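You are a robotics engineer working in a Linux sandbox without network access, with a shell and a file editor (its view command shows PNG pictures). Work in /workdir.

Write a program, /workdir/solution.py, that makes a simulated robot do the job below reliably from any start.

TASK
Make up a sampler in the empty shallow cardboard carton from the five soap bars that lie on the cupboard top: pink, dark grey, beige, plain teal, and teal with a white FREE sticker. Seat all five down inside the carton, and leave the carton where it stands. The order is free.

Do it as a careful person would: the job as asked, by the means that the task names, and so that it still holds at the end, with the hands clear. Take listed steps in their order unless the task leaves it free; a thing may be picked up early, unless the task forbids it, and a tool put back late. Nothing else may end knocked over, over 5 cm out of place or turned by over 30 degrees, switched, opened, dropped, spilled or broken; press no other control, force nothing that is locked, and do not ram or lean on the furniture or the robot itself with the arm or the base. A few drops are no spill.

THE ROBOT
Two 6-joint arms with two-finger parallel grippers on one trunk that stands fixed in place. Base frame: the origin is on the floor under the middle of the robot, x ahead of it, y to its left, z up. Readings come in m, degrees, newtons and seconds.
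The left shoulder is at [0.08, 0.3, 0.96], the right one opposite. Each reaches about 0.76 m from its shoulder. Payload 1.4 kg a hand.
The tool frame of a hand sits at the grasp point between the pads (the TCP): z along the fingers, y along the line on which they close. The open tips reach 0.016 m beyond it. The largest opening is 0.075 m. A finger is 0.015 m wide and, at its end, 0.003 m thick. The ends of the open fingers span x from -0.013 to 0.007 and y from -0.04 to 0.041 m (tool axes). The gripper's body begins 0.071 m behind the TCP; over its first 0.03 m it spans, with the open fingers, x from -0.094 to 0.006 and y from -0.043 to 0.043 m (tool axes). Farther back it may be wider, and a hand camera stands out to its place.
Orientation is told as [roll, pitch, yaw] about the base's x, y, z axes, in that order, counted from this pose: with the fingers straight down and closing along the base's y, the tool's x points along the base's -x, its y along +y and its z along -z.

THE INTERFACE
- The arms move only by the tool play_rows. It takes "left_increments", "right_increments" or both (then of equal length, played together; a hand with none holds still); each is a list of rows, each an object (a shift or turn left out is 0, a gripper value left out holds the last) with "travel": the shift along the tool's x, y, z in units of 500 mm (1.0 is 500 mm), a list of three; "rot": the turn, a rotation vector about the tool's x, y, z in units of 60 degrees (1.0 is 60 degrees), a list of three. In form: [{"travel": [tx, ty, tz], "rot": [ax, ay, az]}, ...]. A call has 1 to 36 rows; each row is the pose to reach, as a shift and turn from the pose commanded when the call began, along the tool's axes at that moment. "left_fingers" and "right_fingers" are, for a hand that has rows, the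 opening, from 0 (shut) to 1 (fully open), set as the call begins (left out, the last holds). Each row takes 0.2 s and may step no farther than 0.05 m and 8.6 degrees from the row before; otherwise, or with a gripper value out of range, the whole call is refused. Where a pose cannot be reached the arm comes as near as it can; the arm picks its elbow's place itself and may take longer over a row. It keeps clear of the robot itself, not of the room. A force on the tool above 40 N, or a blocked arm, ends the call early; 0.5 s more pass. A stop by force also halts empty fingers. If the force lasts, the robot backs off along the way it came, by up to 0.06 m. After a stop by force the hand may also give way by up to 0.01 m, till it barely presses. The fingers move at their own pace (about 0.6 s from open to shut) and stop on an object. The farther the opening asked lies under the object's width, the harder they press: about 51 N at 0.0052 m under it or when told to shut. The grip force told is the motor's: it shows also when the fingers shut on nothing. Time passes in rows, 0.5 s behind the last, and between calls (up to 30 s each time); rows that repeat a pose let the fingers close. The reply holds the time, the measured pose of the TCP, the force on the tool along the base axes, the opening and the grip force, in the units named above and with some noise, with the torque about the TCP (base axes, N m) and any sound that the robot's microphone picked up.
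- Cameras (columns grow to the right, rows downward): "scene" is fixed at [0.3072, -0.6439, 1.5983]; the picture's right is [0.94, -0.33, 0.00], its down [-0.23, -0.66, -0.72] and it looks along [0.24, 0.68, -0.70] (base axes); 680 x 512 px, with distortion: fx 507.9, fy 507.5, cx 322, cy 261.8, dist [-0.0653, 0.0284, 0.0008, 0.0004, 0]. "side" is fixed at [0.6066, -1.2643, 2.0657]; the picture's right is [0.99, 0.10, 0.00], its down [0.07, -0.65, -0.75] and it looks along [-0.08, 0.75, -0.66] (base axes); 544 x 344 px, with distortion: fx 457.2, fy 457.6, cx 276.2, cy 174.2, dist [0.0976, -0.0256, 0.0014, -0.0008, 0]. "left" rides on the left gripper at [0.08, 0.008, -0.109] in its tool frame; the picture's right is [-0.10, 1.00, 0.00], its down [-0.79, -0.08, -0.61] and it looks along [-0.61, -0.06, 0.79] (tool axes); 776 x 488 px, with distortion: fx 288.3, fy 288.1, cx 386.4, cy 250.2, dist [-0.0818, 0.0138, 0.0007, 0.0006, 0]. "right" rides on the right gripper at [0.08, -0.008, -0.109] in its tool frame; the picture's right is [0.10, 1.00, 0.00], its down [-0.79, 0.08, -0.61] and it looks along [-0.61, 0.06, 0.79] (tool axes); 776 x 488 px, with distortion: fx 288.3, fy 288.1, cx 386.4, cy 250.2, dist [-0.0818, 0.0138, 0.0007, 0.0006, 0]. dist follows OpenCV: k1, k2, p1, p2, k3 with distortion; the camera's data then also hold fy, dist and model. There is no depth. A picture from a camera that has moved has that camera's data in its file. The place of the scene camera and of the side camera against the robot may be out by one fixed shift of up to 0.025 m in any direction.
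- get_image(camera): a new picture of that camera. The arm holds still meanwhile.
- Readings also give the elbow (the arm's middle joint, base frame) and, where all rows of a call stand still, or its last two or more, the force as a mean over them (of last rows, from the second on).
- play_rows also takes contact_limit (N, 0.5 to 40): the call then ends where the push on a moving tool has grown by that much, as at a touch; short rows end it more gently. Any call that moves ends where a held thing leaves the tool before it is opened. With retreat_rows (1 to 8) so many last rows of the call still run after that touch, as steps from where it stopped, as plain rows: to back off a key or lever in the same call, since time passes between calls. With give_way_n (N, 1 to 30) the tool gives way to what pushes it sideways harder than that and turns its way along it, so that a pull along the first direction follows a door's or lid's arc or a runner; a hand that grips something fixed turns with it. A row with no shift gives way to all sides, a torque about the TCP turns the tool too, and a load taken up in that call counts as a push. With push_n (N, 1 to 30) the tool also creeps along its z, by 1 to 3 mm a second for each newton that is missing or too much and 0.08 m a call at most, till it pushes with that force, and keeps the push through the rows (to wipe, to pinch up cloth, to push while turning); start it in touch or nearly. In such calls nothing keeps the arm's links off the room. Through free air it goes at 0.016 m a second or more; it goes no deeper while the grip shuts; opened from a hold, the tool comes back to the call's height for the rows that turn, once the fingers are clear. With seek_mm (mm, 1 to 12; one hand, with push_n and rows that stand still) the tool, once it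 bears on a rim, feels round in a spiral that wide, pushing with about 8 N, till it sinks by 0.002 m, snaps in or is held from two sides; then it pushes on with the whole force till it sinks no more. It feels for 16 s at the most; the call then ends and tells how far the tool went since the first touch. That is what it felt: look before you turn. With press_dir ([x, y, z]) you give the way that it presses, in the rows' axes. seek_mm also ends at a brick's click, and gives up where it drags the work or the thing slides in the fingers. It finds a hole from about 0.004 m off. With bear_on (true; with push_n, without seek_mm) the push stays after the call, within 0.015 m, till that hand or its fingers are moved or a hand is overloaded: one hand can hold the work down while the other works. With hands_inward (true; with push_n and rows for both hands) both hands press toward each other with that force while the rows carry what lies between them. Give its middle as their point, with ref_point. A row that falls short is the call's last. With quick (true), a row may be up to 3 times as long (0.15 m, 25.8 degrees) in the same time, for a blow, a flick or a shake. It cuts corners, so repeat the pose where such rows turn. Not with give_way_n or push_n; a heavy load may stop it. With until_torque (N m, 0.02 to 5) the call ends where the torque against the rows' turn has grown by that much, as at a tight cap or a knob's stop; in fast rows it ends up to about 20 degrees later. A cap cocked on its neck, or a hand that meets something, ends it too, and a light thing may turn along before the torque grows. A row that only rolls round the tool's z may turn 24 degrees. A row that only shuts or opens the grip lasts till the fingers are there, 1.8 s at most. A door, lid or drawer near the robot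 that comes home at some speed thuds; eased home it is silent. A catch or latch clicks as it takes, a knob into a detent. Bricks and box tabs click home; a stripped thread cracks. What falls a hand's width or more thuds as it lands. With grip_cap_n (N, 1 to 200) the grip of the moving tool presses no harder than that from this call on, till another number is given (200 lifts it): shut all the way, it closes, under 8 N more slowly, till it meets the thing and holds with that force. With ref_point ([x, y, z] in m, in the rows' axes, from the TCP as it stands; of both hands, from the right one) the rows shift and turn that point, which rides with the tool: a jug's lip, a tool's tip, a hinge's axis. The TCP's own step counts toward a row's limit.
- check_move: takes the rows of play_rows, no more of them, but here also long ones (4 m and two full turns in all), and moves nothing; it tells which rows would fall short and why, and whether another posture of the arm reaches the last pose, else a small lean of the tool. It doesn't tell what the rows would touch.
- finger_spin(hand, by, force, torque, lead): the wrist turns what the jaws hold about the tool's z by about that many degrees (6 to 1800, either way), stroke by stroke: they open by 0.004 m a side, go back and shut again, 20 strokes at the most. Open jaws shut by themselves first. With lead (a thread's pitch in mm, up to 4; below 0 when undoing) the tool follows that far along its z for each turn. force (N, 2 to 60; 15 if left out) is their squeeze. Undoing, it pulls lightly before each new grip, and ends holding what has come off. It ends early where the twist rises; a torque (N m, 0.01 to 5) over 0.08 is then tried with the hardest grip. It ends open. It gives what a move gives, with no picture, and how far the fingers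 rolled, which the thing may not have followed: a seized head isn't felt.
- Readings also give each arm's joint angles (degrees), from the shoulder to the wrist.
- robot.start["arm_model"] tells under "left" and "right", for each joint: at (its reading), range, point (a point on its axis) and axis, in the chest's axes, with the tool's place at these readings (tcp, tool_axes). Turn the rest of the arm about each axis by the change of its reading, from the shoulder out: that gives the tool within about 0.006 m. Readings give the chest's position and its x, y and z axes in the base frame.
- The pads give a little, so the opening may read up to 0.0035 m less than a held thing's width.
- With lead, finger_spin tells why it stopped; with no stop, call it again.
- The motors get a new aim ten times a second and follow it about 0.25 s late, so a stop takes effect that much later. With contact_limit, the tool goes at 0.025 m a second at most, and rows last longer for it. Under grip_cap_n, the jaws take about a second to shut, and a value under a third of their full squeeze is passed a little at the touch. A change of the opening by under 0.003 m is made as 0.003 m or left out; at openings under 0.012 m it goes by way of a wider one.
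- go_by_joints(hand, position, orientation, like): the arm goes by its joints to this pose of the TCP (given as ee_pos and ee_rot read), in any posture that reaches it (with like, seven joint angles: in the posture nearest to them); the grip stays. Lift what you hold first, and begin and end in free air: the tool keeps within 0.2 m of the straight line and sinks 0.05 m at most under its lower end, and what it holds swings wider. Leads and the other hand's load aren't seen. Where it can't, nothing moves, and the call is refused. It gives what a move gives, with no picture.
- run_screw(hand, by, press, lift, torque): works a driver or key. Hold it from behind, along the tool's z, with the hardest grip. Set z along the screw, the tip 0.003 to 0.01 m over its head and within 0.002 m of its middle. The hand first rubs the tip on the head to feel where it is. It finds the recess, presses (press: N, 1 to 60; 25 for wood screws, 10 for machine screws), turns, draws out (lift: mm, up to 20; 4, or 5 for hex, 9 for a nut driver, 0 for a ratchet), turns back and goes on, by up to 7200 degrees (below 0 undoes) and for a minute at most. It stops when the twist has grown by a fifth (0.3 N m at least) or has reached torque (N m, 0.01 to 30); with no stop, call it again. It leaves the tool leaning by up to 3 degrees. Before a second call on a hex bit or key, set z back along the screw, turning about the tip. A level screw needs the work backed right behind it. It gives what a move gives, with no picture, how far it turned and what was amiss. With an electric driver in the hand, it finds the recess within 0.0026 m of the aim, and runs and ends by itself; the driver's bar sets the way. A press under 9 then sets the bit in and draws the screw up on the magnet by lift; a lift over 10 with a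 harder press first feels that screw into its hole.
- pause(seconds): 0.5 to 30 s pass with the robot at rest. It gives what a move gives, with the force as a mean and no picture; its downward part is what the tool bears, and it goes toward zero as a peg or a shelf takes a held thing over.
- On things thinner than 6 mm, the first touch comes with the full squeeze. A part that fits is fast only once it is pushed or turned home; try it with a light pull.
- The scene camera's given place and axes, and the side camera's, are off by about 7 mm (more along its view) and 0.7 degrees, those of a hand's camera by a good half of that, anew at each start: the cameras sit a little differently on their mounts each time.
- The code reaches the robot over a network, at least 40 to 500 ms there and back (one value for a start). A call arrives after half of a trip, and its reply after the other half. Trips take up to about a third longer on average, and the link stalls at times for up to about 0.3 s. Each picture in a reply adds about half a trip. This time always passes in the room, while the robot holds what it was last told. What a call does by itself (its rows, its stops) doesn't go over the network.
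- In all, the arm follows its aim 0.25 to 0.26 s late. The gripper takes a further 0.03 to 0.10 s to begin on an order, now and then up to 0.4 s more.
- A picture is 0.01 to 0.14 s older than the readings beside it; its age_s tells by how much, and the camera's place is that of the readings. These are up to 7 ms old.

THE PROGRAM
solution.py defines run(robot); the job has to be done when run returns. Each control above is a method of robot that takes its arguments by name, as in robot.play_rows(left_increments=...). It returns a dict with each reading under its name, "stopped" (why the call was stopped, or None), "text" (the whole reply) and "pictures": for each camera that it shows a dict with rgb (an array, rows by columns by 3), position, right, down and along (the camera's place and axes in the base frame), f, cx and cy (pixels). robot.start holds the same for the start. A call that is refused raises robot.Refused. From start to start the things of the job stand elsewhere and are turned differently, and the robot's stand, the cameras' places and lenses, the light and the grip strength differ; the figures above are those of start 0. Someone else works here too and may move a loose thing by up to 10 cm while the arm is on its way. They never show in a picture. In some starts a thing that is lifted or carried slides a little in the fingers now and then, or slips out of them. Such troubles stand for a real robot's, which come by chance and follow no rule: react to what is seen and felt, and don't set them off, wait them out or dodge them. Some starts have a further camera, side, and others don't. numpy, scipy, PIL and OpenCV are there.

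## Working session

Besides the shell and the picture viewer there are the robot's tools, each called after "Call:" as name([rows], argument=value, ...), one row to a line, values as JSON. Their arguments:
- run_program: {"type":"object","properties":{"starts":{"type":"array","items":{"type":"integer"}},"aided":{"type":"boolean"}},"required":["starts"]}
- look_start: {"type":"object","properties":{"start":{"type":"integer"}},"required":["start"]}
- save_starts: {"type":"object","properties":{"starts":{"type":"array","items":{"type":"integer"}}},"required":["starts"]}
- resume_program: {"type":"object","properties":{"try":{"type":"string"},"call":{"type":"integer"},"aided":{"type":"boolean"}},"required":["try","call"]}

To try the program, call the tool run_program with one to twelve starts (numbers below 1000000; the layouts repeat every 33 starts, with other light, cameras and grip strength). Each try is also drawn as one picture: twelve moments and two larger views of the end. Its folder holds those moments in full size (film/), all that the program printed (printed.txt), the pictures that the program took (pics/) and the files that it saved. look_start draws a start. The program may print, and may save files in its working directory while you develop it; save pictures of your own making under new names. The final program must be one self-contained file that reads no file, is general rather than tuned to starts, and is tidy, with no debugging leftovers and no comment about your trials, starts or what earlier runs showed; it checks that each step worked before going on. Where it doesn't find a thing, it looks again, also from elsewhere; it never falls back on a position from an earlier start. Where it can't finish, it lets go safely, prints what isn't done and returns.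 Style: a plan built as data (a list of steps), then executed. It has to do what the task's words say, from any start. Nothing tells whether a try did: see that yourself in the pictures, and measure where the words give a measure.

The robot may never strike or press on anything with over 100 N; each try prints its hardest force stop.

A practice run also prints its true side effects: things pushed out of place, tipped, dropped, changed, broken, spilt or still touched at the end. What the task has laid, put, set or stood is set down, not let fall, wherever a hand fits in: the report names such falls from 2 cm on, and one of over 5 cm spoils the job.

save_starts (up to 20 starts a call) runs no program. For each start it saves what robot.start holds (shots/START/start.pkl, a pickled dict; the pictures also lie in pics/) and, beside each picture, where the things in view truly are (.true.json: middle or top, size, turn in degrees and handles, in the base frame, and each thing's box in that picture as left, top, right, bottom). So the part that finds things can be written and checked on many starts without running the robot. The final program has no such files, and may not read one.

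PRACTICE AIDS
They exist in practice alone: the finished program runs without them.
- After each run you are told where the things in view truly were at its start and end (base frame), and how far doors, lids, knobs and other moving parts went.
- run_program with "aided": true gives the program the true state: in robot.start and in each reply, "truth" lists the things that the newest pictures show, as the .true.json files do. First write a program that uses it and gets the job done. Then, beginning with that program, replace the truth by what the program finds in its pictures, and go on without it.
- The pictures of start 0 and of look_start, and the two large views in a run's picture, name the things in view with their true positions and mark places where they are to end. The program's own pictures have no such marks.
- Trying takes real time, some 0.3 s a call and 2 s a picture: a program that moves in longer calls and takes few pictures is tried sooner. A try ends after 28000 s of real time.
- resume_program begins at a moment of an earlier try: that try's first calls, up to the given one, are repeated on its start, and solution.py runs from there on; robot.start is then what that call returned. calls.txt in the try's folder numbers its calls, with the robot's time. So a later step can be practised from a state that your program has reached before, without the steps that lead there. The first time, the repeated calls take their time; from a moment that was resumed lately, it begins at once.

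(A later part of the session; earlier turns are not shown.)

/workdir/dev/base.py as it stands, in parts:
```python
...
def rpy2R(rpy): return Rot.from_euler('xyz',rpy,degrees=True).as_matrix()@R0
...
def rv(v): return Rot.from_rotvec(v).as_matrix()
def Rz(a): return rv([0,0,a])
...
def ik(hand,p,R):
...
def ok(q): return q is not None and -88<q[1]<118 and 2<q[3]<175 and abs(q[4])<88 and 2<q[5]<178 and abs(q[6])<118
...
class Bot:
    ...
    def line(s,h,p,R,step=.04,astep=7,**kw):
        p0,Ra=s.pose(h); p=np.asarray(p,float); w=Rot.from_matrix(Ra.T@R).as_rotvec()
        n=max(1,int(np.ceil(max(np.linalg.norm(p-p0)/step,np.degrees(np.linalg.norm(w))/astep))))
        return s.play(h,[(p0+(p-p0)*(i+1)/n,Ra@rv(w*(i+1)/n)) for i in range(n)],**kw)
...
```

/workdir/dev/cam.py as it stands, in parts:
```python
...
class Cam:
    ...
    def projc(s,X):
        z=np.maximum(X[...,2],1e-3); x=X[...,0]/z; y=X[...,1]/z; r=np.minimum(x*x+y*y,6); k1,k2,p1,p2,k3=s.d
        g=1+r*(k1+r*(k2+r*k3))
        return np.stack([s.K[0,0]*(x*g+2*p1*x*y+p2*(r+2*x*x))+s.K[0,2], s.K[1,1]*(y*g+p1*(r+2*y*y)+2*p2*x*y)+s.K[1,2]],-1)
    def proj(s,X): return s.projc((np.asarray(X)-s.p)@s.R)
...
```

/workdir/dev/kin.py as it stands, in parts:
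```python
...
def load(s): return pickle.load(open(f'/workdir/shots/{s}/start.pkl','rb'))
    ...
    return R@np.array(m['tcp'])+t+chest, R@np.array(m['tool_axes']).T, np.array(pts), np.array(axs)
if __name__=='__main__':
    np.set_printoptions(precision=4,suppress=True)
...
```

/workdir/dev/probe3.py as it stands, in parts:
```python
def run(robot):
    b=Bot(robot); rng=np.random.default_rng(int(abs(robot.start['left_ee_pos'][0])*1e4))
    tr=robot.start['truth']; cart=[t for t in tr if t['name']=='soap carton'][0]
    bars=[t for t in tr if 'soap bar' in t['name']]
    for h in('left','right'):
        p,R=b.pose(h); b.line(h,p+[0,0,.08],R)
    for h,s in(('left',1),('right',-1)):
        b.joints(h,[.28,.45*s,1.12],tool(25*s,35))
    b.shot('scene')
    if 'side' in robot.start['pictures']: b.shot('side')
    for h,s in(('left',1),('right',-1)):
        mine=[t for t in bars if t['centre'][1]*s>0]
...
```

```bash
cd /workdir; cat > dev/devfit.py <<'E'
from cam import *
from scipy.optimize import minimize, least_squares
from scipy.spatial import ConvexHull
import glob
def barpts():
    P=[]
    for x,hw,hh in((.0575,.0305,.0005),(.052,.0295,.002),(.043,.030,.0100),(0,.0305,.0105)):
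        for a in np.arange(0,360,30)+15:
            c,s=np.cos(np.radians(a)),np.sin(np.radians(a))
            for sx in(-1,1): P.append([sx*x,hw*np.sign(c)*abs(c)**.35,hh*np.sign(s)*abs(s)**.35])
    return np.array(P)
BP=barpts(); CP=np.array([[a*.131,b*.079,c*.031] for a in(-1,1) for b in(-1,1) for c in(-1,1)])
def world(t,P): 
    c=np.array(t['centre']); c[2]=.8705 if 'bar' in t['name'] else .891
    return P@Rz(np.radians(t['yaw'])).T+c
def kinds(tr0):
    bars=[t for t in tr0 if t['name']=='soap bar']
    return dict(zip(['pink','dark','beige','teal'],bars))
def handmask(e,c):
    h=e['cam']; p=np.array(e['read'][h+'_ee_pos']); R=rpy2R(e['read'][h+'_ee_rot']); m=np.zeros(c.rgb.shape[:2],np.uint8)
    if h in('left','right'):
        for sy in(-1,1):
            P=np.array([[.007,.0375,.018],[-.003,.0375,.018],[.007,.066,-.047],[.007,.066,-.07],[-.09,.066,-.05],[-.04,.0375,-.03],[.007,.0375,-.07],[-.09,.0375,-.05]])*[1,sy,1]
            cv2.fillConvexPoly(m,cv2.convexHull(c.proj(P@R.T+p).astype(np.int32)),1)
        m[355:,170:610]=1
        m=cv2.dilate(m,np.ones((21,21),np.uint8))
    return m>0
def feats(rgb):
    l=np.log(cv2.GaussianBlur(rgb.astype(np.float32),(0,0),.8)+10)
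    return l[...,0]-l[...,1], l[...,1]-l[...,2]
def moved(c,x):
    d=Cam.__new__(Cam); d.__dict__=dict(c.__dict__); d.R=rv(x[:3])@c.R; d.p=c.p+x[3:6]; return d
def fit(e,things,c=None):
    c=c or Cam(e['pic']); a,b=feats(c.rgb); hm=handmask(e,Cam(e['pic'])) if e['cam'] in('left','right') else np.zeros(a.shape,bool)
    wood=(a>.12)&(a<.45)&(b>0)&(b<.3); a0,b0=np.median(a[wood]),np.median(b[wood]); a=a-a0+.25; b=b-b0+.1
    sg=lambda x:1/(1+np.exp(-np.clip(x,-20,20)))
    M={'carton':sg((b-.33)/.04)*sg((a-.05)/.03),'teal':sg((-a-.3)/.08),'pink':sg((-b-.08)/.03)*sg((a-.15)/.04)}
    objs=[(k if k!='stick' else 'teal',world(t,CP if k=='carton' else BP)) for k,t in things.items() if k in('carton','teal','pink','stick')]
    S=4; W={k:cv2.resize(np.where(hm,0,m-.35).astype(np.float32),None,fx=1/S,fy=1/S,interpolation=cv2.INTER_AREA) for k,m in M.items()}
    def score(x):
        d=moved(c,x); sc=0
        for k,P in objs:
            X=(P-d.p)@d.R
            if X[:,2].min()<.03: continue
            if k=='carton': X=np.concatenate([X[i]+(X[j]-X[i])*np.linspace(0,1,4)[:,None] for i in range(8) for j in range(i) if bin(i^j).count('1')==1])
            m=np.zeros(W[k].shape,np.uint8); cv2.fillConvexPoly(m,cv2.convexHull((((d.projc(X)+.5)/S-.5)*16).astype(np.int32)),255,cv2.LINE_AA,4)
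            sc+=(m*W[k]).sum()/255/np.sqrt(max(m.sum()/255,50))
        return -sc
    G=[np.r_[c.R@np.radians([i,j,0]),0,0,0] for i in range(-9,10,2) for j in range(-9,10,2)]
    x=min(G,key=score); sc=np.array([.02]*3+[.008]*3)
    for _ in range(2):
        x=minimize(lambda y:score(y*sc)+.01*(y[3:]**2).sum(),x/sc,method='Nelder-Mead',options=dict(initial_simplex=x/sc+np.vstack([np.zeros(6),np.eye(6)]),maxfev=500,xatol=.01,fatol=.001)).x*sc
    return moved(c,x)
def things_of(L):
    k=kinds(L[0]['truth']) ; 
    for t in L[0]['truth']:
        if t['name']=='soap carton': k['carton']=t
        if t['name']=='stickered soap bar': k['stick']=t
    return k
if __name__=='__main__':
    import sys
    for run in sys.argv[1:]:
        L=pickle.load(open(f'/workdir/runs/{run}/log.pkl','rb')); th=things_of(L); out=[]
        for i,e in enumerate(L):
            for k in('pink','dark','beige','teal','stick'):
                cands=[t for t in e['truth'] if 'bar' in t['name'] and all(np.linalg.norm(np.subtract(t['centre'],o['centre']))>.01 for o in th.values())]
                if cands and k==min(th,key=lambda k:np.linalg.norm(np.subtract(cands[0]['centre'],th[k]['centre']))+(1 if any(t['centre']==th[k]['centre'] for t in e['truth']) else 0)): th=dict(th); th[k]=cands[0]; print('moved',k,i)
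            d=fit(e,th); c=Cam(e['pic'])
            out.append((d.p,d.R,th))
        pickle.dump(out,open(f'/workdir/runs/{run}/coarse.pkl','wb'))
E
cd dev; time (python3 devfit.py 003_start0 004_start7 004_start8 & python3 devfit.py 004_start12 004_start14; wait)
python3 - <<'E'
from devfit import *
acc={}
for run in '003_start0 004_start7 004_start8 004_start12 004_start14'.split():
    L=pickle.load(open(f'/workdir/runs/{run}/log.pkl','rb')); C=pickle.load(open(f'/workdir/runs/{run}/coarse.pkl','rb'))
    for i,(e,(p,R,th)) in enumerate(zip(L,C)):
        c=Cam(e['pic']); hm=handmask(e,c) if i>1 else None; c.p=p;c.R=R
        if i<2: continue
        for k,t in th.items():
            if k=='carton': continue
            v=np.array(t['centre'])-p; d=np.linalg.norm(v)
            g=np.stack(np.meshgrid(np.arange(-.07,.07,.0004),np.arange(.04,-.04,-.0004)),-1); P=world(t,np.concatenate([g,np.full(g.shape[:2]+(1,),.0105)],-1))
            uv=c.proj(P).astype(np.float32)
            ins=cv2.remap((~hm).astype(np.uint8),uv[...,0],uv[...,1],0).mean()
            if ins>.93 and ((P-p)@R)[...,2].min()>.05: acc.setdefault(k,[]).append((d/(abs(v[2])/d)**1.5,run,i,cv2.remap(c.rgb[:,:,::-1],uv[...,0],uv[...,1],cv2.INTER_CUBIC)))
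rows=[]
for k,v in acc.items():
    v.sort(key=lambda x:x[0]); print(k,[(round(a[0],2),a[1],a[2]) for a in v[:4]]); rows.append(np.hstack([a[3] for a in v[:4]]))
cv2.imwrite('/workdir/view/a.png',np.vstack(rows))
E
```

```text
moved pink 5
dark [(np.float64(0.28), '004_start7', 18), (np.float64(0.32), '004_start7', 16), (np.float64(0.34), '004_start14', 18), (np.float64(0.44), '004_start14', 20)]
teal [(np.float64(0.25), '004_start12', 7), (np.float64(0.27), '004_start12', 4), (np.float64(0.29), '004_start7', 7), (np.float64(0.29), '004_start7', 4)]
stick [(np.float64(0.25), '004_start14', 17), (np.float64(0.27), '004_start14', 19), (np.float64(0.27), '004_start12', 24), (np.float64(0.27), '004_start12', 19)]
beige [(np.float64(0.24), '004_start8', 3), (np.float64(0.27), '004_start8', 6), (np.float64(0.29), '004_start12', 3), (np.float64(0.31), '004_start14', 6)]
pink [(np.float64(0.25), '004_start12', 2), (np.float64(0.28), '004_start12', 14), (np.float64(0.29), '004_start12', 7), (np.float64(0.3), '004_start7', 5)]
real	0m16.202s
user	0m24.990s
sys	0m0.751s
```

View /workdir/view/a.png

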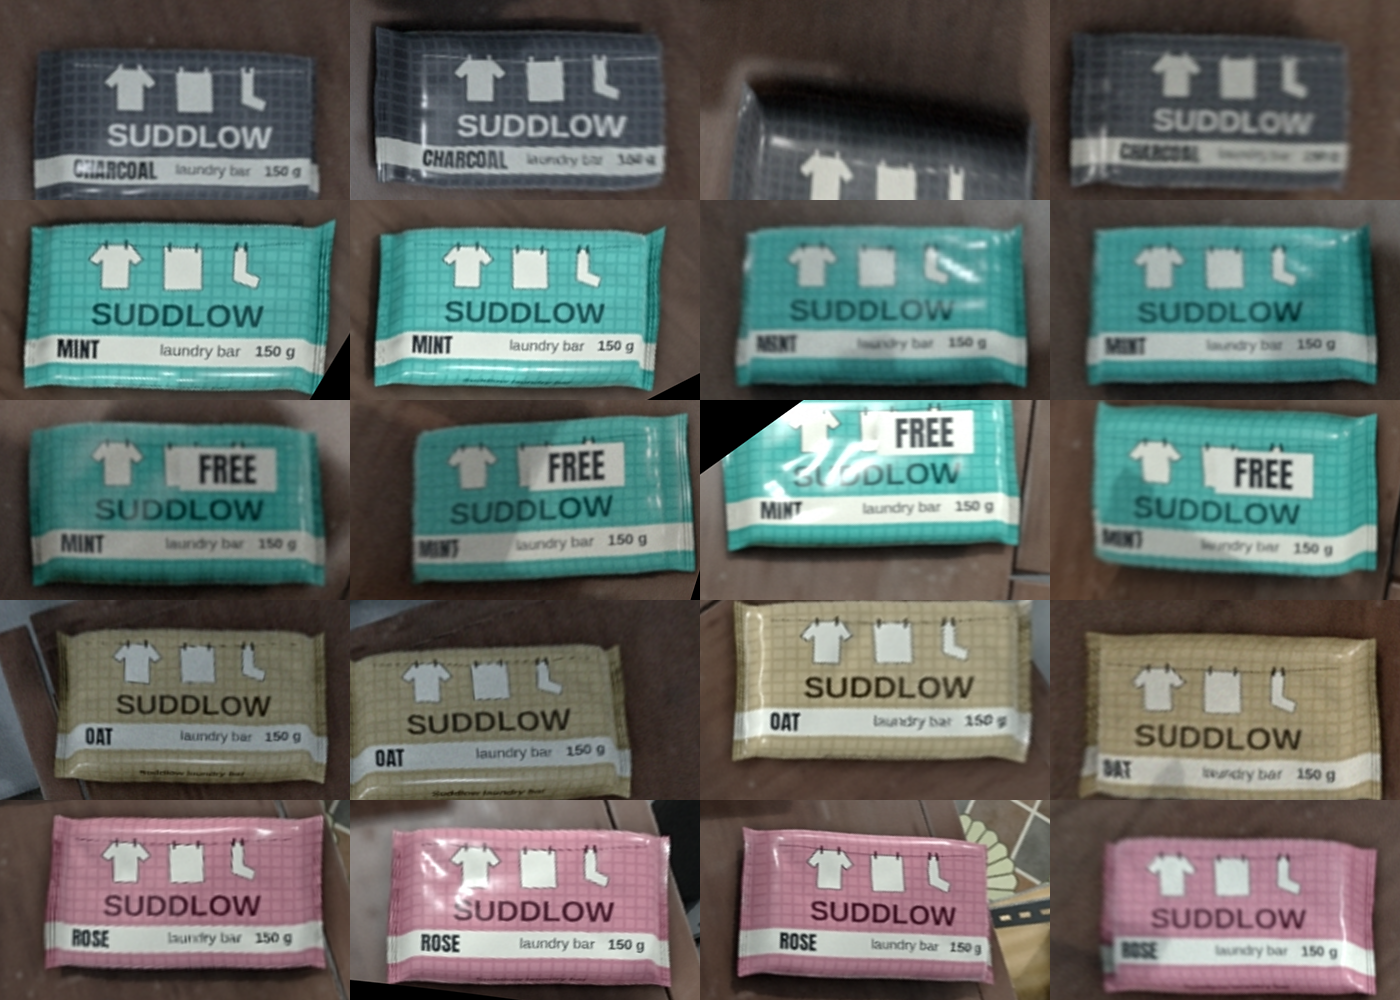

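```bash
cd /workdir/dev; python3 - <<'E'
from devfit import *
acc={}
for run in '003_start0 004_start7 004_start8 004_start12 004_start14'.split():
    L=pickle.load(open(f'/workdir/runs/{run}/log.pkl','rb')); C=pickle.load(open(f'/workdir/runs/{run}/coarse.pkl','rb'))
    for i,(e,(p,R,th)) in enumerate(zip(L,C)):
        c=Cam(e['pic']); hm=handmask(e,c) if i>1 else None; c.p=p;c.R=R
        if i<2: continue
        for k,t in th.items():
            if k=='carton': continue
            v=np.array(t['centre'])-p; d=np.linalg.norm(v)
            g=np.stack(np.meshgrid(np.arange(-350,350)*.0002,-np.arange(-200,200)*.0002),-1); P=world(t,np.concatenate([g,np.full(g.shape[:2]+(1,),.0105)],-1))
            uv=c.proj(P).astype(np.float32)
            ins=cv2.remap((~hm).astype(np.uint8),uv[...,0],uv[...,1],0).mean()
            if ins>.93 and ((P-p)@R)[...,2].min()>.05: acc.setdefault(k,[]).append((d/(abs(v[2])/d)**1.5,run,i,cv2.remap(c.rgb[:,:,::-1],uv[...,0],uv[...,1],cv2.INTER_CUBIC)))
for v in acc.values(): v.sort(key=lambda x:x[0])
g=lambda im: im.min(2).astype(np.float32)
ref=g(acc['teal'][0][3]); mask=np.zeros(ref.shape,np.uint8); mask[70:345,130:570]=1
out={};Hs=[]
for k in('teal','pink','stick','dark','beige'):
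    S=[]
    for a in acc[k][:9]:
        im=g(a[3]); r=cv2.matchTemplate(im,ref[70:345,130:570],cv2.TM_CCOEFF_NORMED); _,_,_,(x,y)=cv2.minMaxLoc(r)
        H=np.array([[1,0,x-130],[0,1,y-70],[0,0,1]],np.float32)
        try:
            m=mask.copy()
            if k=='stick': m[70:200,300:]=0
            if k=='dark': m[190:265]=0
            Hi=np.linalg.inv(H).astype(np.float32)
            for b in(15,7): cc,Hi=cv2.findTransformECC(im,ref,Hi,cv2.MOTION_HOMOGRAPHY,(3,100,1e-6),m,b)
        except cv2.error: continue
        if cc>.8:
            S.append(cv2.warpPerspective(a[3],Hi,(700,400),flags=cv2.INTER_CUBIC).astype(np.float32)); 
            if k in('teal','pink','stick'): Hs.append(cv2.perspectiveTransform(np.array([[[130.,70],[570,70],[570,345],[130,345]]]),np.linalg.inv(Hi))[0])
    out[k]=np.mean(S,0); print(k,len(S))
H=cv2.getPerspectiveTransform(np.float32([[130.,70],[570,70],[570,345],[130,345]]),np.median(Hs,0).astype(np.float32)); print(np.median(Hs,0))
ims=[]
for k in('teal','stick'):
    im=cv2.resize(cv2.warpPerspective(out[k],H,(700,400)),None,fx=2,fy=2,interpolation=cv2.INTER_CUBIC).clip(0,255).astype(np.uint8)
    for x in range(-60,61,10): cv2.line(im,(700+x*10,0),(700+x*10,800),(0,0,255),1); cv2.putText(im,str(x),(703+x*10,14),0,.5,(0,255,255))
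    for y in range(-30,31,10): cv2.line(im,(0,400-y*10),(1400,400-y*10),(0,0,255),1); cv2.putText(im,str(y),(3,396-y*10),0,.5,(0,255,255))
    ims.append(im)
pickle.dump({k:cv2.warpPerspective(v,H,(700,400)) for k,v in out.items()},open('labels.pkl','wb'))
cv2.imwrite('/workdir/view/a.png',np.vstack([ims[0],ims[1][:450]]))
E
```

```text
teal 9
pink 9
stick 8
dark 8
beige 7
[[129.6384241   75.3687285 ]
 [544.7141739   69.88413025]
 [563.03825961 328.77996356]
 [134.82081685 338.64575339]]
```

View /workdir/view/a.png

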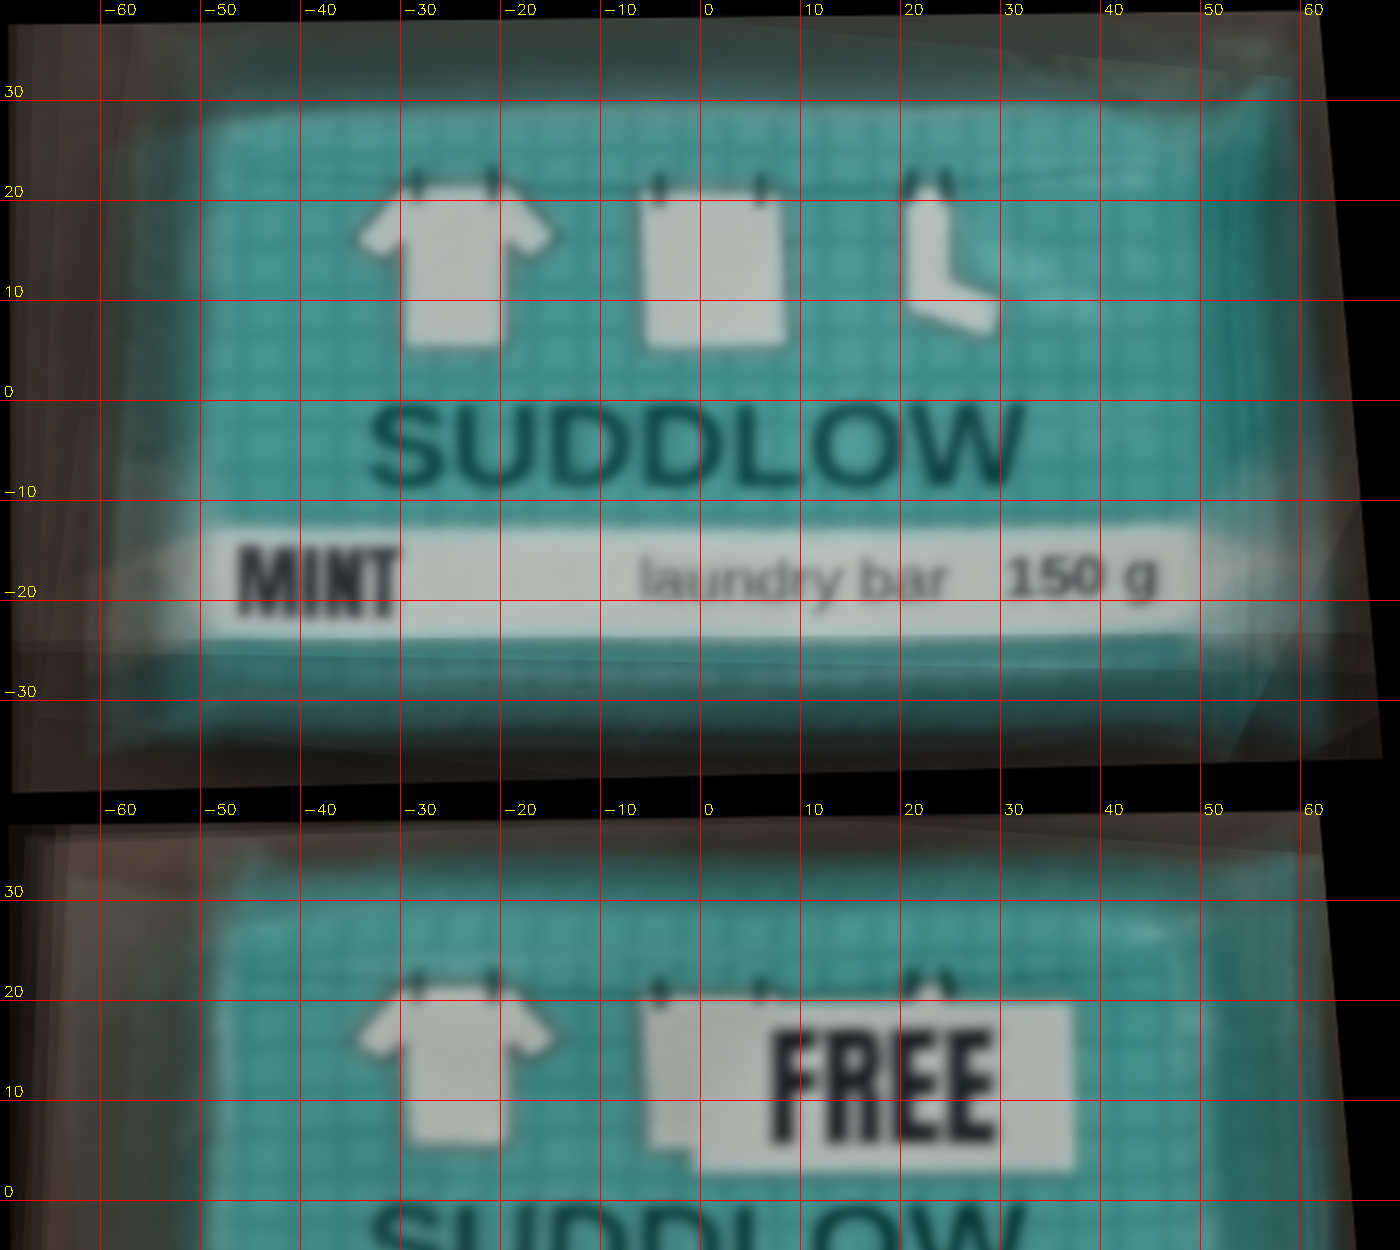

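```bash
cd /workdir/dev; cat > vis0.py <<'E'
from devfit import *
ICONS=[[(-30,21.4),(-19.3,21.4),(-14.5,16.3),(-17,14.5),(-19.4,16.4),(-19.4,5.4),(-29.6,5.4),(-29.6,16.2),(-31.8,14.3),(-34.3,16.2)],
 [(-6,21),(8,21),(8.8,5.4),(-5.5,5.2)],[(20.4,21.3),(25,21.3),(25,12.1),(30,9.8),(29,6.3),(20.6,9.3)],[(-60,-12.9),(60,-12.4),(60,-23.3),(-60,-24)]]
WORD=[[(-26.5,-2.2),(-29.3,-1),(-32,-2.6),(-26.3,-6.3),(-29,-8),(-32.3,-6.6)],[(-23.4,-1),(-23.4,-6.5),(-20.3,-8),(-17.2,-6.5),(-17.2,-1)],
 [(-13.9,-1),(-9.5,-1.2),(-7.6,-4.5),(-9.5,-7.7),(-13.9,-7.9),(-13.9,-1)],[(-4.6,-1),(-.3,-1.2),(1.7,-4.5),(-.3,-7.7),(-4.6,-7.9),(-4.6,-1)],[(4.8,-1),(4.8,-7.9),(10,-7.9)],
 [(15.5,-.9),(18.4,-2.2),(18.4,-6.6),(15.5,-8),(12.6,-6.6),(12.6,-2.2),(15.5,-.9)],[(21.3,-1),(23.8,-7.8),(26.4,-1.3),(29,-7.8),(31.5,-1)]]
rect=lambda a,b,c,d:[(a,b),(c,b),(c,d),(a,d)]
RES=.25
def layer(polys=(),lines=()):
    m=np.zeros((int(64/RES)+1,int(120/RES)+1),np.uint8); f=lambda P:np.round((np.array(P)+[60,32])/RES*16).astype(np.int32)
    for P in polys: cv2.fillPoly(m,[f(P)],255,cv2.LINE_8,4)
    for P in lines: cv2.polylines(m,[f(P)],False,255,6,cv2.LINE_8,4)
    return m.astype(np.float32)/255
W=layer(ICONS); PRINT=layer([rect(-46,-21.6,-33,-14.7)])+.45*layer([rect(-6,-19.8,24.5,-16.4)])+.7*layer([rect(30.5,-19.8,45.5,-15.7)])
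STICK=np.maximum(W,layer([rect(-.8,2.8,37.4,19.7)]))-W-.9*layer([rect(7,5.5,29.5,17)])
LAY=np.dstack([W-.7*PRINT,layer(lines=WORD),STICK,layer([rect(-33,-21.6,-13,-14.7)])])
def blur(a,sx,sy=None): return cv2.GaussianBlur(a,(0,0),sigmaX=max(sx,.01),sigmaY=max(sy or sx,.01))
def label_meas(c,hm,Ro,po,soft,top=.0105):
    C=Ro.T@(c.p-po)
    J=(c.proj(np.array([[.001,0,top],[0,.001,top]])@Ro.T+po)-c.proj(Ro@[0,0,top]+po)).T
    Ji=np.linalg.inv(J); foot=np.sqrt((Ji**2).sum(1)); step=float(np.clip(foot.min(),.6,2))
    gx=np.arange(-int(46/step),int(46/step)+1)*step; gy=np.arange(-int(26/step),int(26/step)+1)*step
    X,Y=np.meshgrid(gx,gy); P=np.dstack([X/1000,Y/1000,np.full(X.shape,top)])
    uv=c.proj(P@Ro.T+po).astype(np.float32)
    I=cv2.remap(c.white,uv[...,0],uv[...,1],cv2.INTER_LINEAR); ok=cv2.remap((~hm).astype(np.float32),uv[...,0],uv[...,1],cv2.INTER_LINEAR)>.99
    ok&=((P@Ro.T+po-c.p)@c.R[:,2])>.03
    if ok.mean()<.45: return None
    T=cv2.remap(blur(LAY,*(foot*1.0/RES)),((X+60)/RES).astype(np.float32),((Y+32)/RES).astype(np.float32),cv2.INTER_LINEAR)
    m=ok.astype(np.float32)
    def sm(a,s):
        d=blur(m,s/step)+1e-3
        return blur(a*m,s/step)/d if a.ndim==2 else blur(a*m[...,None],s/step)/d[...,None]
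    I=sm(I,soft)-sm(I,9+soft); T=sm(T,soft)-sm(T,9+soft)
    B=T[ok]; y=I[ok]; w=np.ones(len(y))
    for _ in range(3):
        k=np.linalg.solve((B.T*w)@B+1e-3*np.eye(B.shape[1]),(B.T*w)@y); r=y-B@k; s=max(1.48*np.median(abs(r)),.04*abs(k[0]),.5); w=1/(1+(r/(2.4*s))**2)
    M=T@k; Gy,Gx=np.gradient((M+I)/2,step/1000); Gx,Gy,Q=Gx[ok],Gy[ok],P[ok]; D=Q-C
    G=np.c_[Gx,Gy,-(Gx*D[:,0]+Gy*D[:,1])/D[:,2]]; A=np.c_[np.cross(Q,G),G]
    A=A-B@np.linalg.solve((B.T*w)@B+1e-3*np.eye(B.shape[1]),(B.T*w)@A)
    n=step**2/(np.prod(np.hypot(foot,soft)*4)+20)/s**2
    return n*(A.T*w)@A, n*(A.T*w)@r, np.corrcoef(y,B@k)[0,1], k
def apply(Ro,po,x): return Ro@rv(x[:3]),po+Ro@x[3:]
def logp(Ra,pa,Rb,pb): return np.r_[Rot.from_matrix(Ra.T@Rb).as_rotvec(),Ra.T@(pb-pa)]
def descend(meas,Ro,po,sched,sig):
    R0_,p0=Ro,po; Pi=np.diag(1/np.array(sig)**2)
    for s in sched:
        m=meas(Ro,po,s)
        if m is None: return None
        x=-np.linalg.solve(m[0]+Pi,m[1]+Pi@logp(R0_,p0,Ro,po)); last=(Ro,po); Ro,po=apply(Ro,po,x)
    return last+m
def carton_meas(c,hm,Ro,po,reach,half=np.array([.131,.079,.031])):
    C=Ro.T@(c.p-po); Q=[];Tn=[]
    for ax in range(3):
        a,b=(ax+1)%3,(ax+2)%3
        for sa in(-1,1):
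            for sb in(-1,1):
                if (sa*C[a]>half[a])==(sb*C[b]>half[b]): continue
                n=int(half[ax]*2/.005); P=np.zeros((n,3)); P[:,ax]=(np.arange(n)+.5)/n*2*half[ax]-half[ax]; P[:,a]=sa*half[a]; P[:,b]=sb*half[b]
                Q.append(P); Tn.append(np.tile(np.eye(3)[ax],(n,1)))
    Q=np.vstack(Q); Tn=np.vstack(Tn); pr=lambda P:c.proj(P@Ro.T+po)
    k=((Q@Ro.T+po-c.p)@c.R[:,2])>.03; Q,Tn=Q[k],Tn[k]
    u=pr(Q); D=np.stack([(pr(Q+e*1e-4)-u)/1e-4 for e in np.eye(3)],-1); t=np.einsum('nij,nj->ni',D,Tn); ln=np.linalg.norm(t,axis=1); t/=ln[:,None]
    N=np.c_[t[:,1],-t[:,0]]; N*=np.sign((N*np.einsum('nij,nj->ni',D,Q)).sum(1))[:,None]
    o=np.arange(-reach-3,reach+3.01,.5); S=(u[:,None]+o[None,:,None]*N[:,None]).astype(np.float32)
    vis=cv2.remap((~hm).astype(np.float32),S[...,0],S[...,1],cv2.INTER_LINEAR).min(1)>.99
    if vis.sum()<15: return None
    Y=cv2.remap(c.yellow,S[...,0],S[...,1],cv2.INTER_LINEAR); Cc=cv2.remap(c.soft,S[...,0],S[...,1],cv2.INTER_LINEAR)
    g=(Y[:,:-12]-Y[:,12:]); e=np.linalg.norm(Cc[:,5:-7]-Cc[:,7:-5],axis=2); sc=np.clip(g,0,.3)*e*np.exp(-.5*(o[6:-6]/reach)**2)
    i=np.clip(sc.argmax(1),1,sc.shape[1]-2); n=np.arange(len(i)); a,b,d=e[n,i-1],e[n,i],e[n,i+1]
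    r=o[6:-6][i]+.5*np.clip(.5*(a-d)/np.minimum(a-2*b+d,-1e-6),-1,1); good=vis&(g[n,i]>.12)
    if good.sum()<15: return None
    G=np.einsum('ni,nij->nj',N,D); A=np.c_[np.cross(Q,G),G]; s=max(.5,reach/4); w=good/(1+(r/(2*s))**2)/s**2*np.minimum(1,ln*.005/6)*.5
    return (A.T*w)@A, -(A.T*w)@r, (good&(abs(r)<1.5)).sum()/vis.sum(), (u[good]+N[good]*r[good,None],r[good])
def prep(c):
    f=c.rgb.astype(np.float32); c.white=f.min(2); c.soft=blur(f,.7); l=np.log(blur(f,1.)+10); c.yellow=l[...,1]-l[...,2]
if __name__=='__main__':
    import sys
    for run in sys.argv[1:]:
        L=pickle.load(open(f'/workdir/runs/{run}/log.pkl','rb')); C=pickle.load(open(f'/workdir/runs/{run}/coarse.pkl','rb')); out=[]
        for i,(e,(p,R,th)) in enumerate(zip(L,C)):
            if e['cam'] not in('left','right'): continue
            c=Cam(e['pic']); hm=handmask(e,c); hm[:3]=hm[-3:]=True; hm[:,:3]=hm[:,-3:]=True; c.p=p;c.R=R; prep(c); ms=[]
            for k,t in th.items():
                Ro=Rz(np.radians(t['yaw'])); po=world(t,np.zeros(3))
                if (po-p)@R[:,2]<.05: continue
                if k=='carton': m=descend(lambda a,b,s:carton_meas(c,hm,a,b,s),Ro,po,[12,12,8,8,5,4,3,3,3],[.05]*3+[.01]*3)
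                else:
                    if np.linalg.norm(po-p)>.5 or (p-po)[2]/np.linalg.norm(po-p)<.45: continue
                    m=descend(lambda a,b,s:label_meas(c,hm,a,b,s),Ro,po,[5,5,5,3,3,3,2,2,1,1,.5,.5,.5,.5],[.05]*3+[.01]*3)
                if m is not None and m[4]>.7: ms.append(dict(k=k,Rco=R.T@m[0],tco=R.T@(m[1]-p),H=m[2],g=m[3],q=m[4],Ro=Ro,po=po))
            out.append(dict(i=i,cam=e['cam'],ms=ms,p=p,R=R,pn=Cam(e['pic']).p,Rn=Cam(e['pic']).R,read=e['read']))
        pickle.dump(out,open(f'/workdir/runs/{run}/meas.pkl','wb'))
        print(run,[''.join(m['k'][0] for m in o['ms']) for o in out], np.round([m['q'] for o in out for m in o['ms']][:20],2))
E
time (python3 vis0.py 003_start0 004_start7 004_start8 & python3 vis0.py 004_start12 004_start14; wait)
cat > ana0.py <<'E'
from vis0 import *
np.set_printoptions(precision=1,suppress=True,linewidth=200)
def resid(m,R,p,extra=np.zeros(6)):
    w,V=np.linalg.eigh(m['H']); w=np.maximum(w,1e-6); U=(V*np.sqrt(w)).T
    Ro,po=apply(m['Ro'],m['po'],extra)
    return U@logp(m['Rco'],m['tco'],R.T@Ro,R.T@(po-p))+(V.T@m['g'])/np.sqrt(w)
def campose(o):
    f=lambda x:np.concatenate([resid(m,rv(x[:3])@o['R'],o['p']+x[3:]) for m in o['ms']]+[x/([.1]*3+[.03]*3)])
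    s=least_squares(f,np.zeros(6),loss='soft_l1',f_scale=3,x_scale=[.01]*3+[.003]*3); cov=np.linalg.inv(s.jac.T@s.jac)
    return rv(s.x[:3])@o['R'],o['p']+s.x[3:],np.sqrt(np.diag(cov)),np.sqrt(np.mean(s.fun**2))
if __name__=='__main__':
  for run in '003_start0 004_start12'.split():
    for o in pickle.load(open(f'/workdir/runs/{run}/meas.pkl','rb')):
        if len(o['ms'])<2: continue
        R,p,sd,rms=campose(o); h=o['cam']; pr=np.array(o['read'][h+'_ee_pos']); Rr=rpy2R(o['read'][h+'_ee_rot'])
        dR=R@o['Rn'].T; pt=p+dR@(pr-o['pn']); q0=ik(h,pr,Rr)[0]; q1=ik(h,pt,dR@Rr)[0]
        print(h[0],np.delete(q0,2).round(0),'dq',None if q1 is None else np.delete(q1-q0,2),'dp',(pt-pr)*1000,'rot',np.degrees(Rot.from_matrix(dR).as_rotvec()),'sd %.1f'%(sd[3:].max()*1000),'rms %.1f'%rms)
E
python3 ana0.py
```

```text
004_start12 ['pbtc', 't', 'bt', 'pc', '', 'pt', 'pc', 'ptc', 'ptc', 'tc', 'c', 'tc', 'pc', 'tc', '', 's', '', 's', 's', 's', 'c', '', 'pt', 'tcs', 'c'] [0.91 0.91 0.96 1.   0.96 0.92 0.97 0.92 0.96 0.92 0.97 0.92 0.96 0.9
 0.97 0.96 0.8  0.97 0.93 0.96]
004_start14 ['pbc', 'p', 'pc', 'pbc', 'pt', 'p', 'p', 'pbc', 'c', 'pc', 'tc', 'pdtc', 'c', 'c', 'd', 's', '', 'ds', 'dcs', 's', 'c', 'p', 'p', 't', 'ds'] [0.92 0.94 0.92 0.94 0.92 0.72 0.91 0.92 0.83 0.95 0.97 0.89 0.93 0.89
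 0.92 0.88 0.82 0.94 0.95 0.96]
003_start0 ['ptc', 'c', 'c', 'c', 'tc', 'pc', '', 'tc', 'pc', 'pbc', 'tc', 'ptc', 'ptc', 'pbc', 'pcs', 'cs', 'c', 'dc', 'c', '', 'pcs', 'cs', 'pc', 'c', 'pc', 'c', 'c', 'dcs'] [0.91 0.96 0.9  0.92 0.83 0.94 0.97 0.91 0.9  0.88 0.96 0.91 0.91 0.91
 0.93 0.94 0.91 0.96 0.94 0.93]
004_start7 ['pc', 'pbtc', 'ptc', 'pbtc', 'pbc', 'bt', 'ptc', 'pbt', 'btc', 'c', 'pdtcs', 'pbc', 'pbc', 'pdtcs', 'd', 'dcs', 'ds', 's', 'dcs', 'cs', 'cs', 'pcs', 'cs', 'dcs', 'pdcs'] [0.94 1.   0.94 0.9  0.97 0.88 0.87 0.97 0.9  0.93 0.91 0.97 0.92 0.93
 0.93 0.84 0.92 0.91 0.92 0.98]
004_start8 ['ptc', 'b', 'tc', 'pt', 'pb', 'btc', 'pbtc', 'pbtc', 'pcs', 'btc', 'tc', 'cs', 'c', '', 'dcs', '', 'cs', 's', 'dcs', 'c', 'c', '', '', 'ptc'] [0.81 0.98 0.9  0.92 0.96 0.82 0.91 0.97 0.94 0.91 0.92 0.93 1.   0.91
 0.91 0.96 0.93 0.89 0.9  0.98]
l [17. 29. 62. 73. 72. -4.] dq [-0.8 -2.3  3.  -2.2 -2.6 -5.9] dp [-0.6  3.4  4. ] rot [-1.8 -3.1 -5.3] sd 0.9 rms 3.7
l [ 35.  17.  75.  58.  94. -14.] dq [-0.1 -3.5  6.1 -5.2 -1.7 -5.7] dp [-1.9  1.  -2.5] rot [-0.1 -2.8 -5.7] sd 1.6 rms 2.4
l [22. 18. 85. 38. 94. 37.] dq [ 0.8 -2.5  3.3 -2.4 -0.5 -5.4] dp [-8.4 -1.2  2. ] rot [ 2.4 -2.3 -5.2] sd 1.6 rms 2.7
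l [  5.  33.  61.  53.  71. -17.] dq [-0.8 -4.9  8.5 -6.4 -2.6 -5.9] dp [-4.6  4.   2.3] rot [ 0.6 -5.  -5.2] sd 1.4 rms 2.8
l [21. 31. 62. 62. 98. 42.] dq [ 0.2 -2.9  4.2 -2.8 -1.2 -5.2] dp [-7.2  0.8  2.1] rot [ 0.8 -1.2 -5.4] sd 1.7 rms 2.8
l [ 3. 13. 79. 64. 77.  0.] dq [-1.2 -2.7  3.5 -2.8 -3.  -6.4] dp [-2.6  4.2  1.9] rot [-0.2 -3.5 -5.7] sd 0.6 rms 4.1
l [ 17.  17.  85.  41.  77. -22.] dq [-0.6 -3.2  5.1 -4.5 -2.1 -5.8] dp [-1.5  3.4  1.8] rot [ 0.6 -4.3 -5.1] sd 1.7 rms 2.8
l [ 31.   7.  90.  53.  99. -12.] dq [-0.5 -1.7  1.6 -1.4 -2.4 -5.7] dp [-0.6  0.8  3.3] rot [ 0.3 -1.  -5.6] sd 0.9 rms 3.1
l [ 16.  28.  60.  80.  76. -52.] dq [-0.6 -2.5  4.1 -3.8 -2.7 -5.9] dp [ 4.3 -2.5 -0.1] rot [-2.3 -3.2 -5.5] sd 0.7 rms 3.7
l [22. -0. 98. 48. 91. -8.] dq [-0.8 -2.4  2.7 -2.3 -2.8 -6.3] dp [-1.2  2.8  2.2] rot [ 0.6 -2.5 -5.9] sd 0.8 rms 4.3
r [36. 13. 82. 53. 90.  5.] dq [-1.4  3.1 -2.4  4.8 -0.8  1.4] dp [ -2.  -10.1 -14. ] rot [-2.   5.2 -2.3] sd 1.4 rms 2.7
r [-4. 22. 83. 39. 61. -7.] dq [ 0.5  2.7 -3.9  6.2  1.1  4.1] dp [-7.6  4.1 -7.3] rot [ 1.5  6.9 -3.2] sd 1.0 rms 1.7
r [13. 14. 77. 61. 92. 29.] dq [ 0.5  4.  -4.2  5.4  1.   3.8] dp [-2.7  2.6 -9.7] rot [-0.4  5.  -3.4] sd 2.1 rms 1.9
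r [ 42.  12.  76.  54. 107.  18.] dq [-2.1  2.2 -1.1  3.7 -1.7  0.9] dp [  1.2 -12.6 -16.8] rot [-1.6  4.7 -1.9] sd 0.9 rms 2.7
r [  4.  18.  79.  52.  73. -33.] dq [ 0.8  2.8 -4.1  6.6  1.6  4.2] dp [-11.8   3.4  -7. ] rot [-0.   6.5 -3.5] sd 1.8 rms 1.7
r [ 43.  14.  86.  38. 100.  41.] dq [-2.7  1.9 -0.1  2.7 -2.5  0.4] dp [  4.  -15.5 -19.9] rot [-1.3  4.8 -1.4] sd 1.7 rms 1.1
r [ 24.  33.  55.  61.  89. -16.] dq [-1.4  4.  -4.3  5.6 -1.1  1.9] dp [ -3.7  -9.6 -16.1] rot [-0.4  5.6 -2.6] sd 2.7 rms 1.1
r [-5. 23. 77. 48. 68. -5.] dq [ 0.3  5.8 -8.1  8.4 -0.2  3.2] dp [-0.9  5.3 -8.7] rot [ 2.3  7.1 -2.2] sd 1.1 rms 3.7
l [-1. 15. 94. 68. 76. 82.] dq [-1.4  2.7 -2.4  3.  -2.3  1.1] dp [ 1.8  2.4 -1. ] rot [-2.5  3.5  2.4] sd 0.4 rms 5.6
l [-3. 51. 42. 73. 83. 73.] dq [-1.4 -2.1  5.1 -2.3 -2.8  0.7] dp [-6.   4.1 -2.5] rot [-2.9  0.6  1.4] sd 1.8 rms 6.4
l [12. 19. 83. 69. 93. 29.] dq [-0.4  0.9 -4.   3.5 -0.5  2.6] dp [ 2.3 -1.2 12.2] rot [-0.8  0.5  2.9] sd 1.1 rms 1.8
l [ -1.  44.  54.  71.  80. 107.] dq [-1.1 -1.7  3.6 -1.4 -2.2  1.1] dp [-5.5  4.2 -0.6] rot [-2.4  0.6  1.8] sd 1.9 rms 8.0
l [-4. 19. 84. 73. 69. 22.] dq [-0.2  0.2 -2.1  3.6 -0.8  3.2] dp [-4.7 -3.3 11.1] rot [-1.1  2.8  3.1] sd 1.4 rms 1.9
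l [-17.  17.  80.  75.  65. -25.] dq [-1.   3.4 -3.2  3.  -3.5  1.4] dp [ 3.1 -4.  -1.4] rot [-4.6  2.6  1.8] sd 0.8 rms 2.8
l [ -9.  17.  77.  66.  66. -95.] dq [-1.1  1.5 -0.6  1.6 -3.5  2.2] dp [-3.9 -2.3 -8.6] rot [-4.4  2.8  1.8] sd 1.5 rms 2.9
l [31. 39. 48. 67. 91. 10.] dq [-1.8  2.1 -2.   2.8 -2.6  0.5] dp [ 0.1  8.6 -9.3] rot [-0.8  3.8  1.1] sd 0.4 rms 3.7
l [ 35.  31.  48.  77.  95. -22.] dq [-2.3  1.4 -0.5  1.8 -3.3  0.1] dp [  0.6   9.2 -11.2] rot [-1.  4.  1.] sd 1.1 rms 4.6
l [ 20.  23.  65.  71.  77. -86.] dq [-1.3  3.6 -4.7  4.9 -2.5  0.6] dp [-1.1  3.5 -7.5] rot [-1.1  4.6  1.1] sd 1.4 rms 3.2
l [29. 20. 62. 75. 90. 82.] dq [-1.9  1.3 -0.5  2.4 -2.2  0.6] dp [-0.3  9.  -8.4] rot [-0.5  4.   1.7] sd 1.1 rms 2.2
r [ 34.  32.  62.  64.  90. -94.] dq [ 0.3 -2.8  8.2 -6.2 -0.1  2.2] dp [ -6.9  -1.1 -16.9] rot [ 1.2 -0.1 -1.6] sd 4.0 rms 1.9
r [27. 25. 65. 64. 88. 61.] dq [ 0.1  1.8 -1.6 -0.9  1.3  1.3] dp [11.2  3.3 -4.1] rot [-0.2 -0.8 -1.6] sd 0.5 rms 5.4
real	0m23.295s
user	0m34.984s
sys	0m0.874s
```

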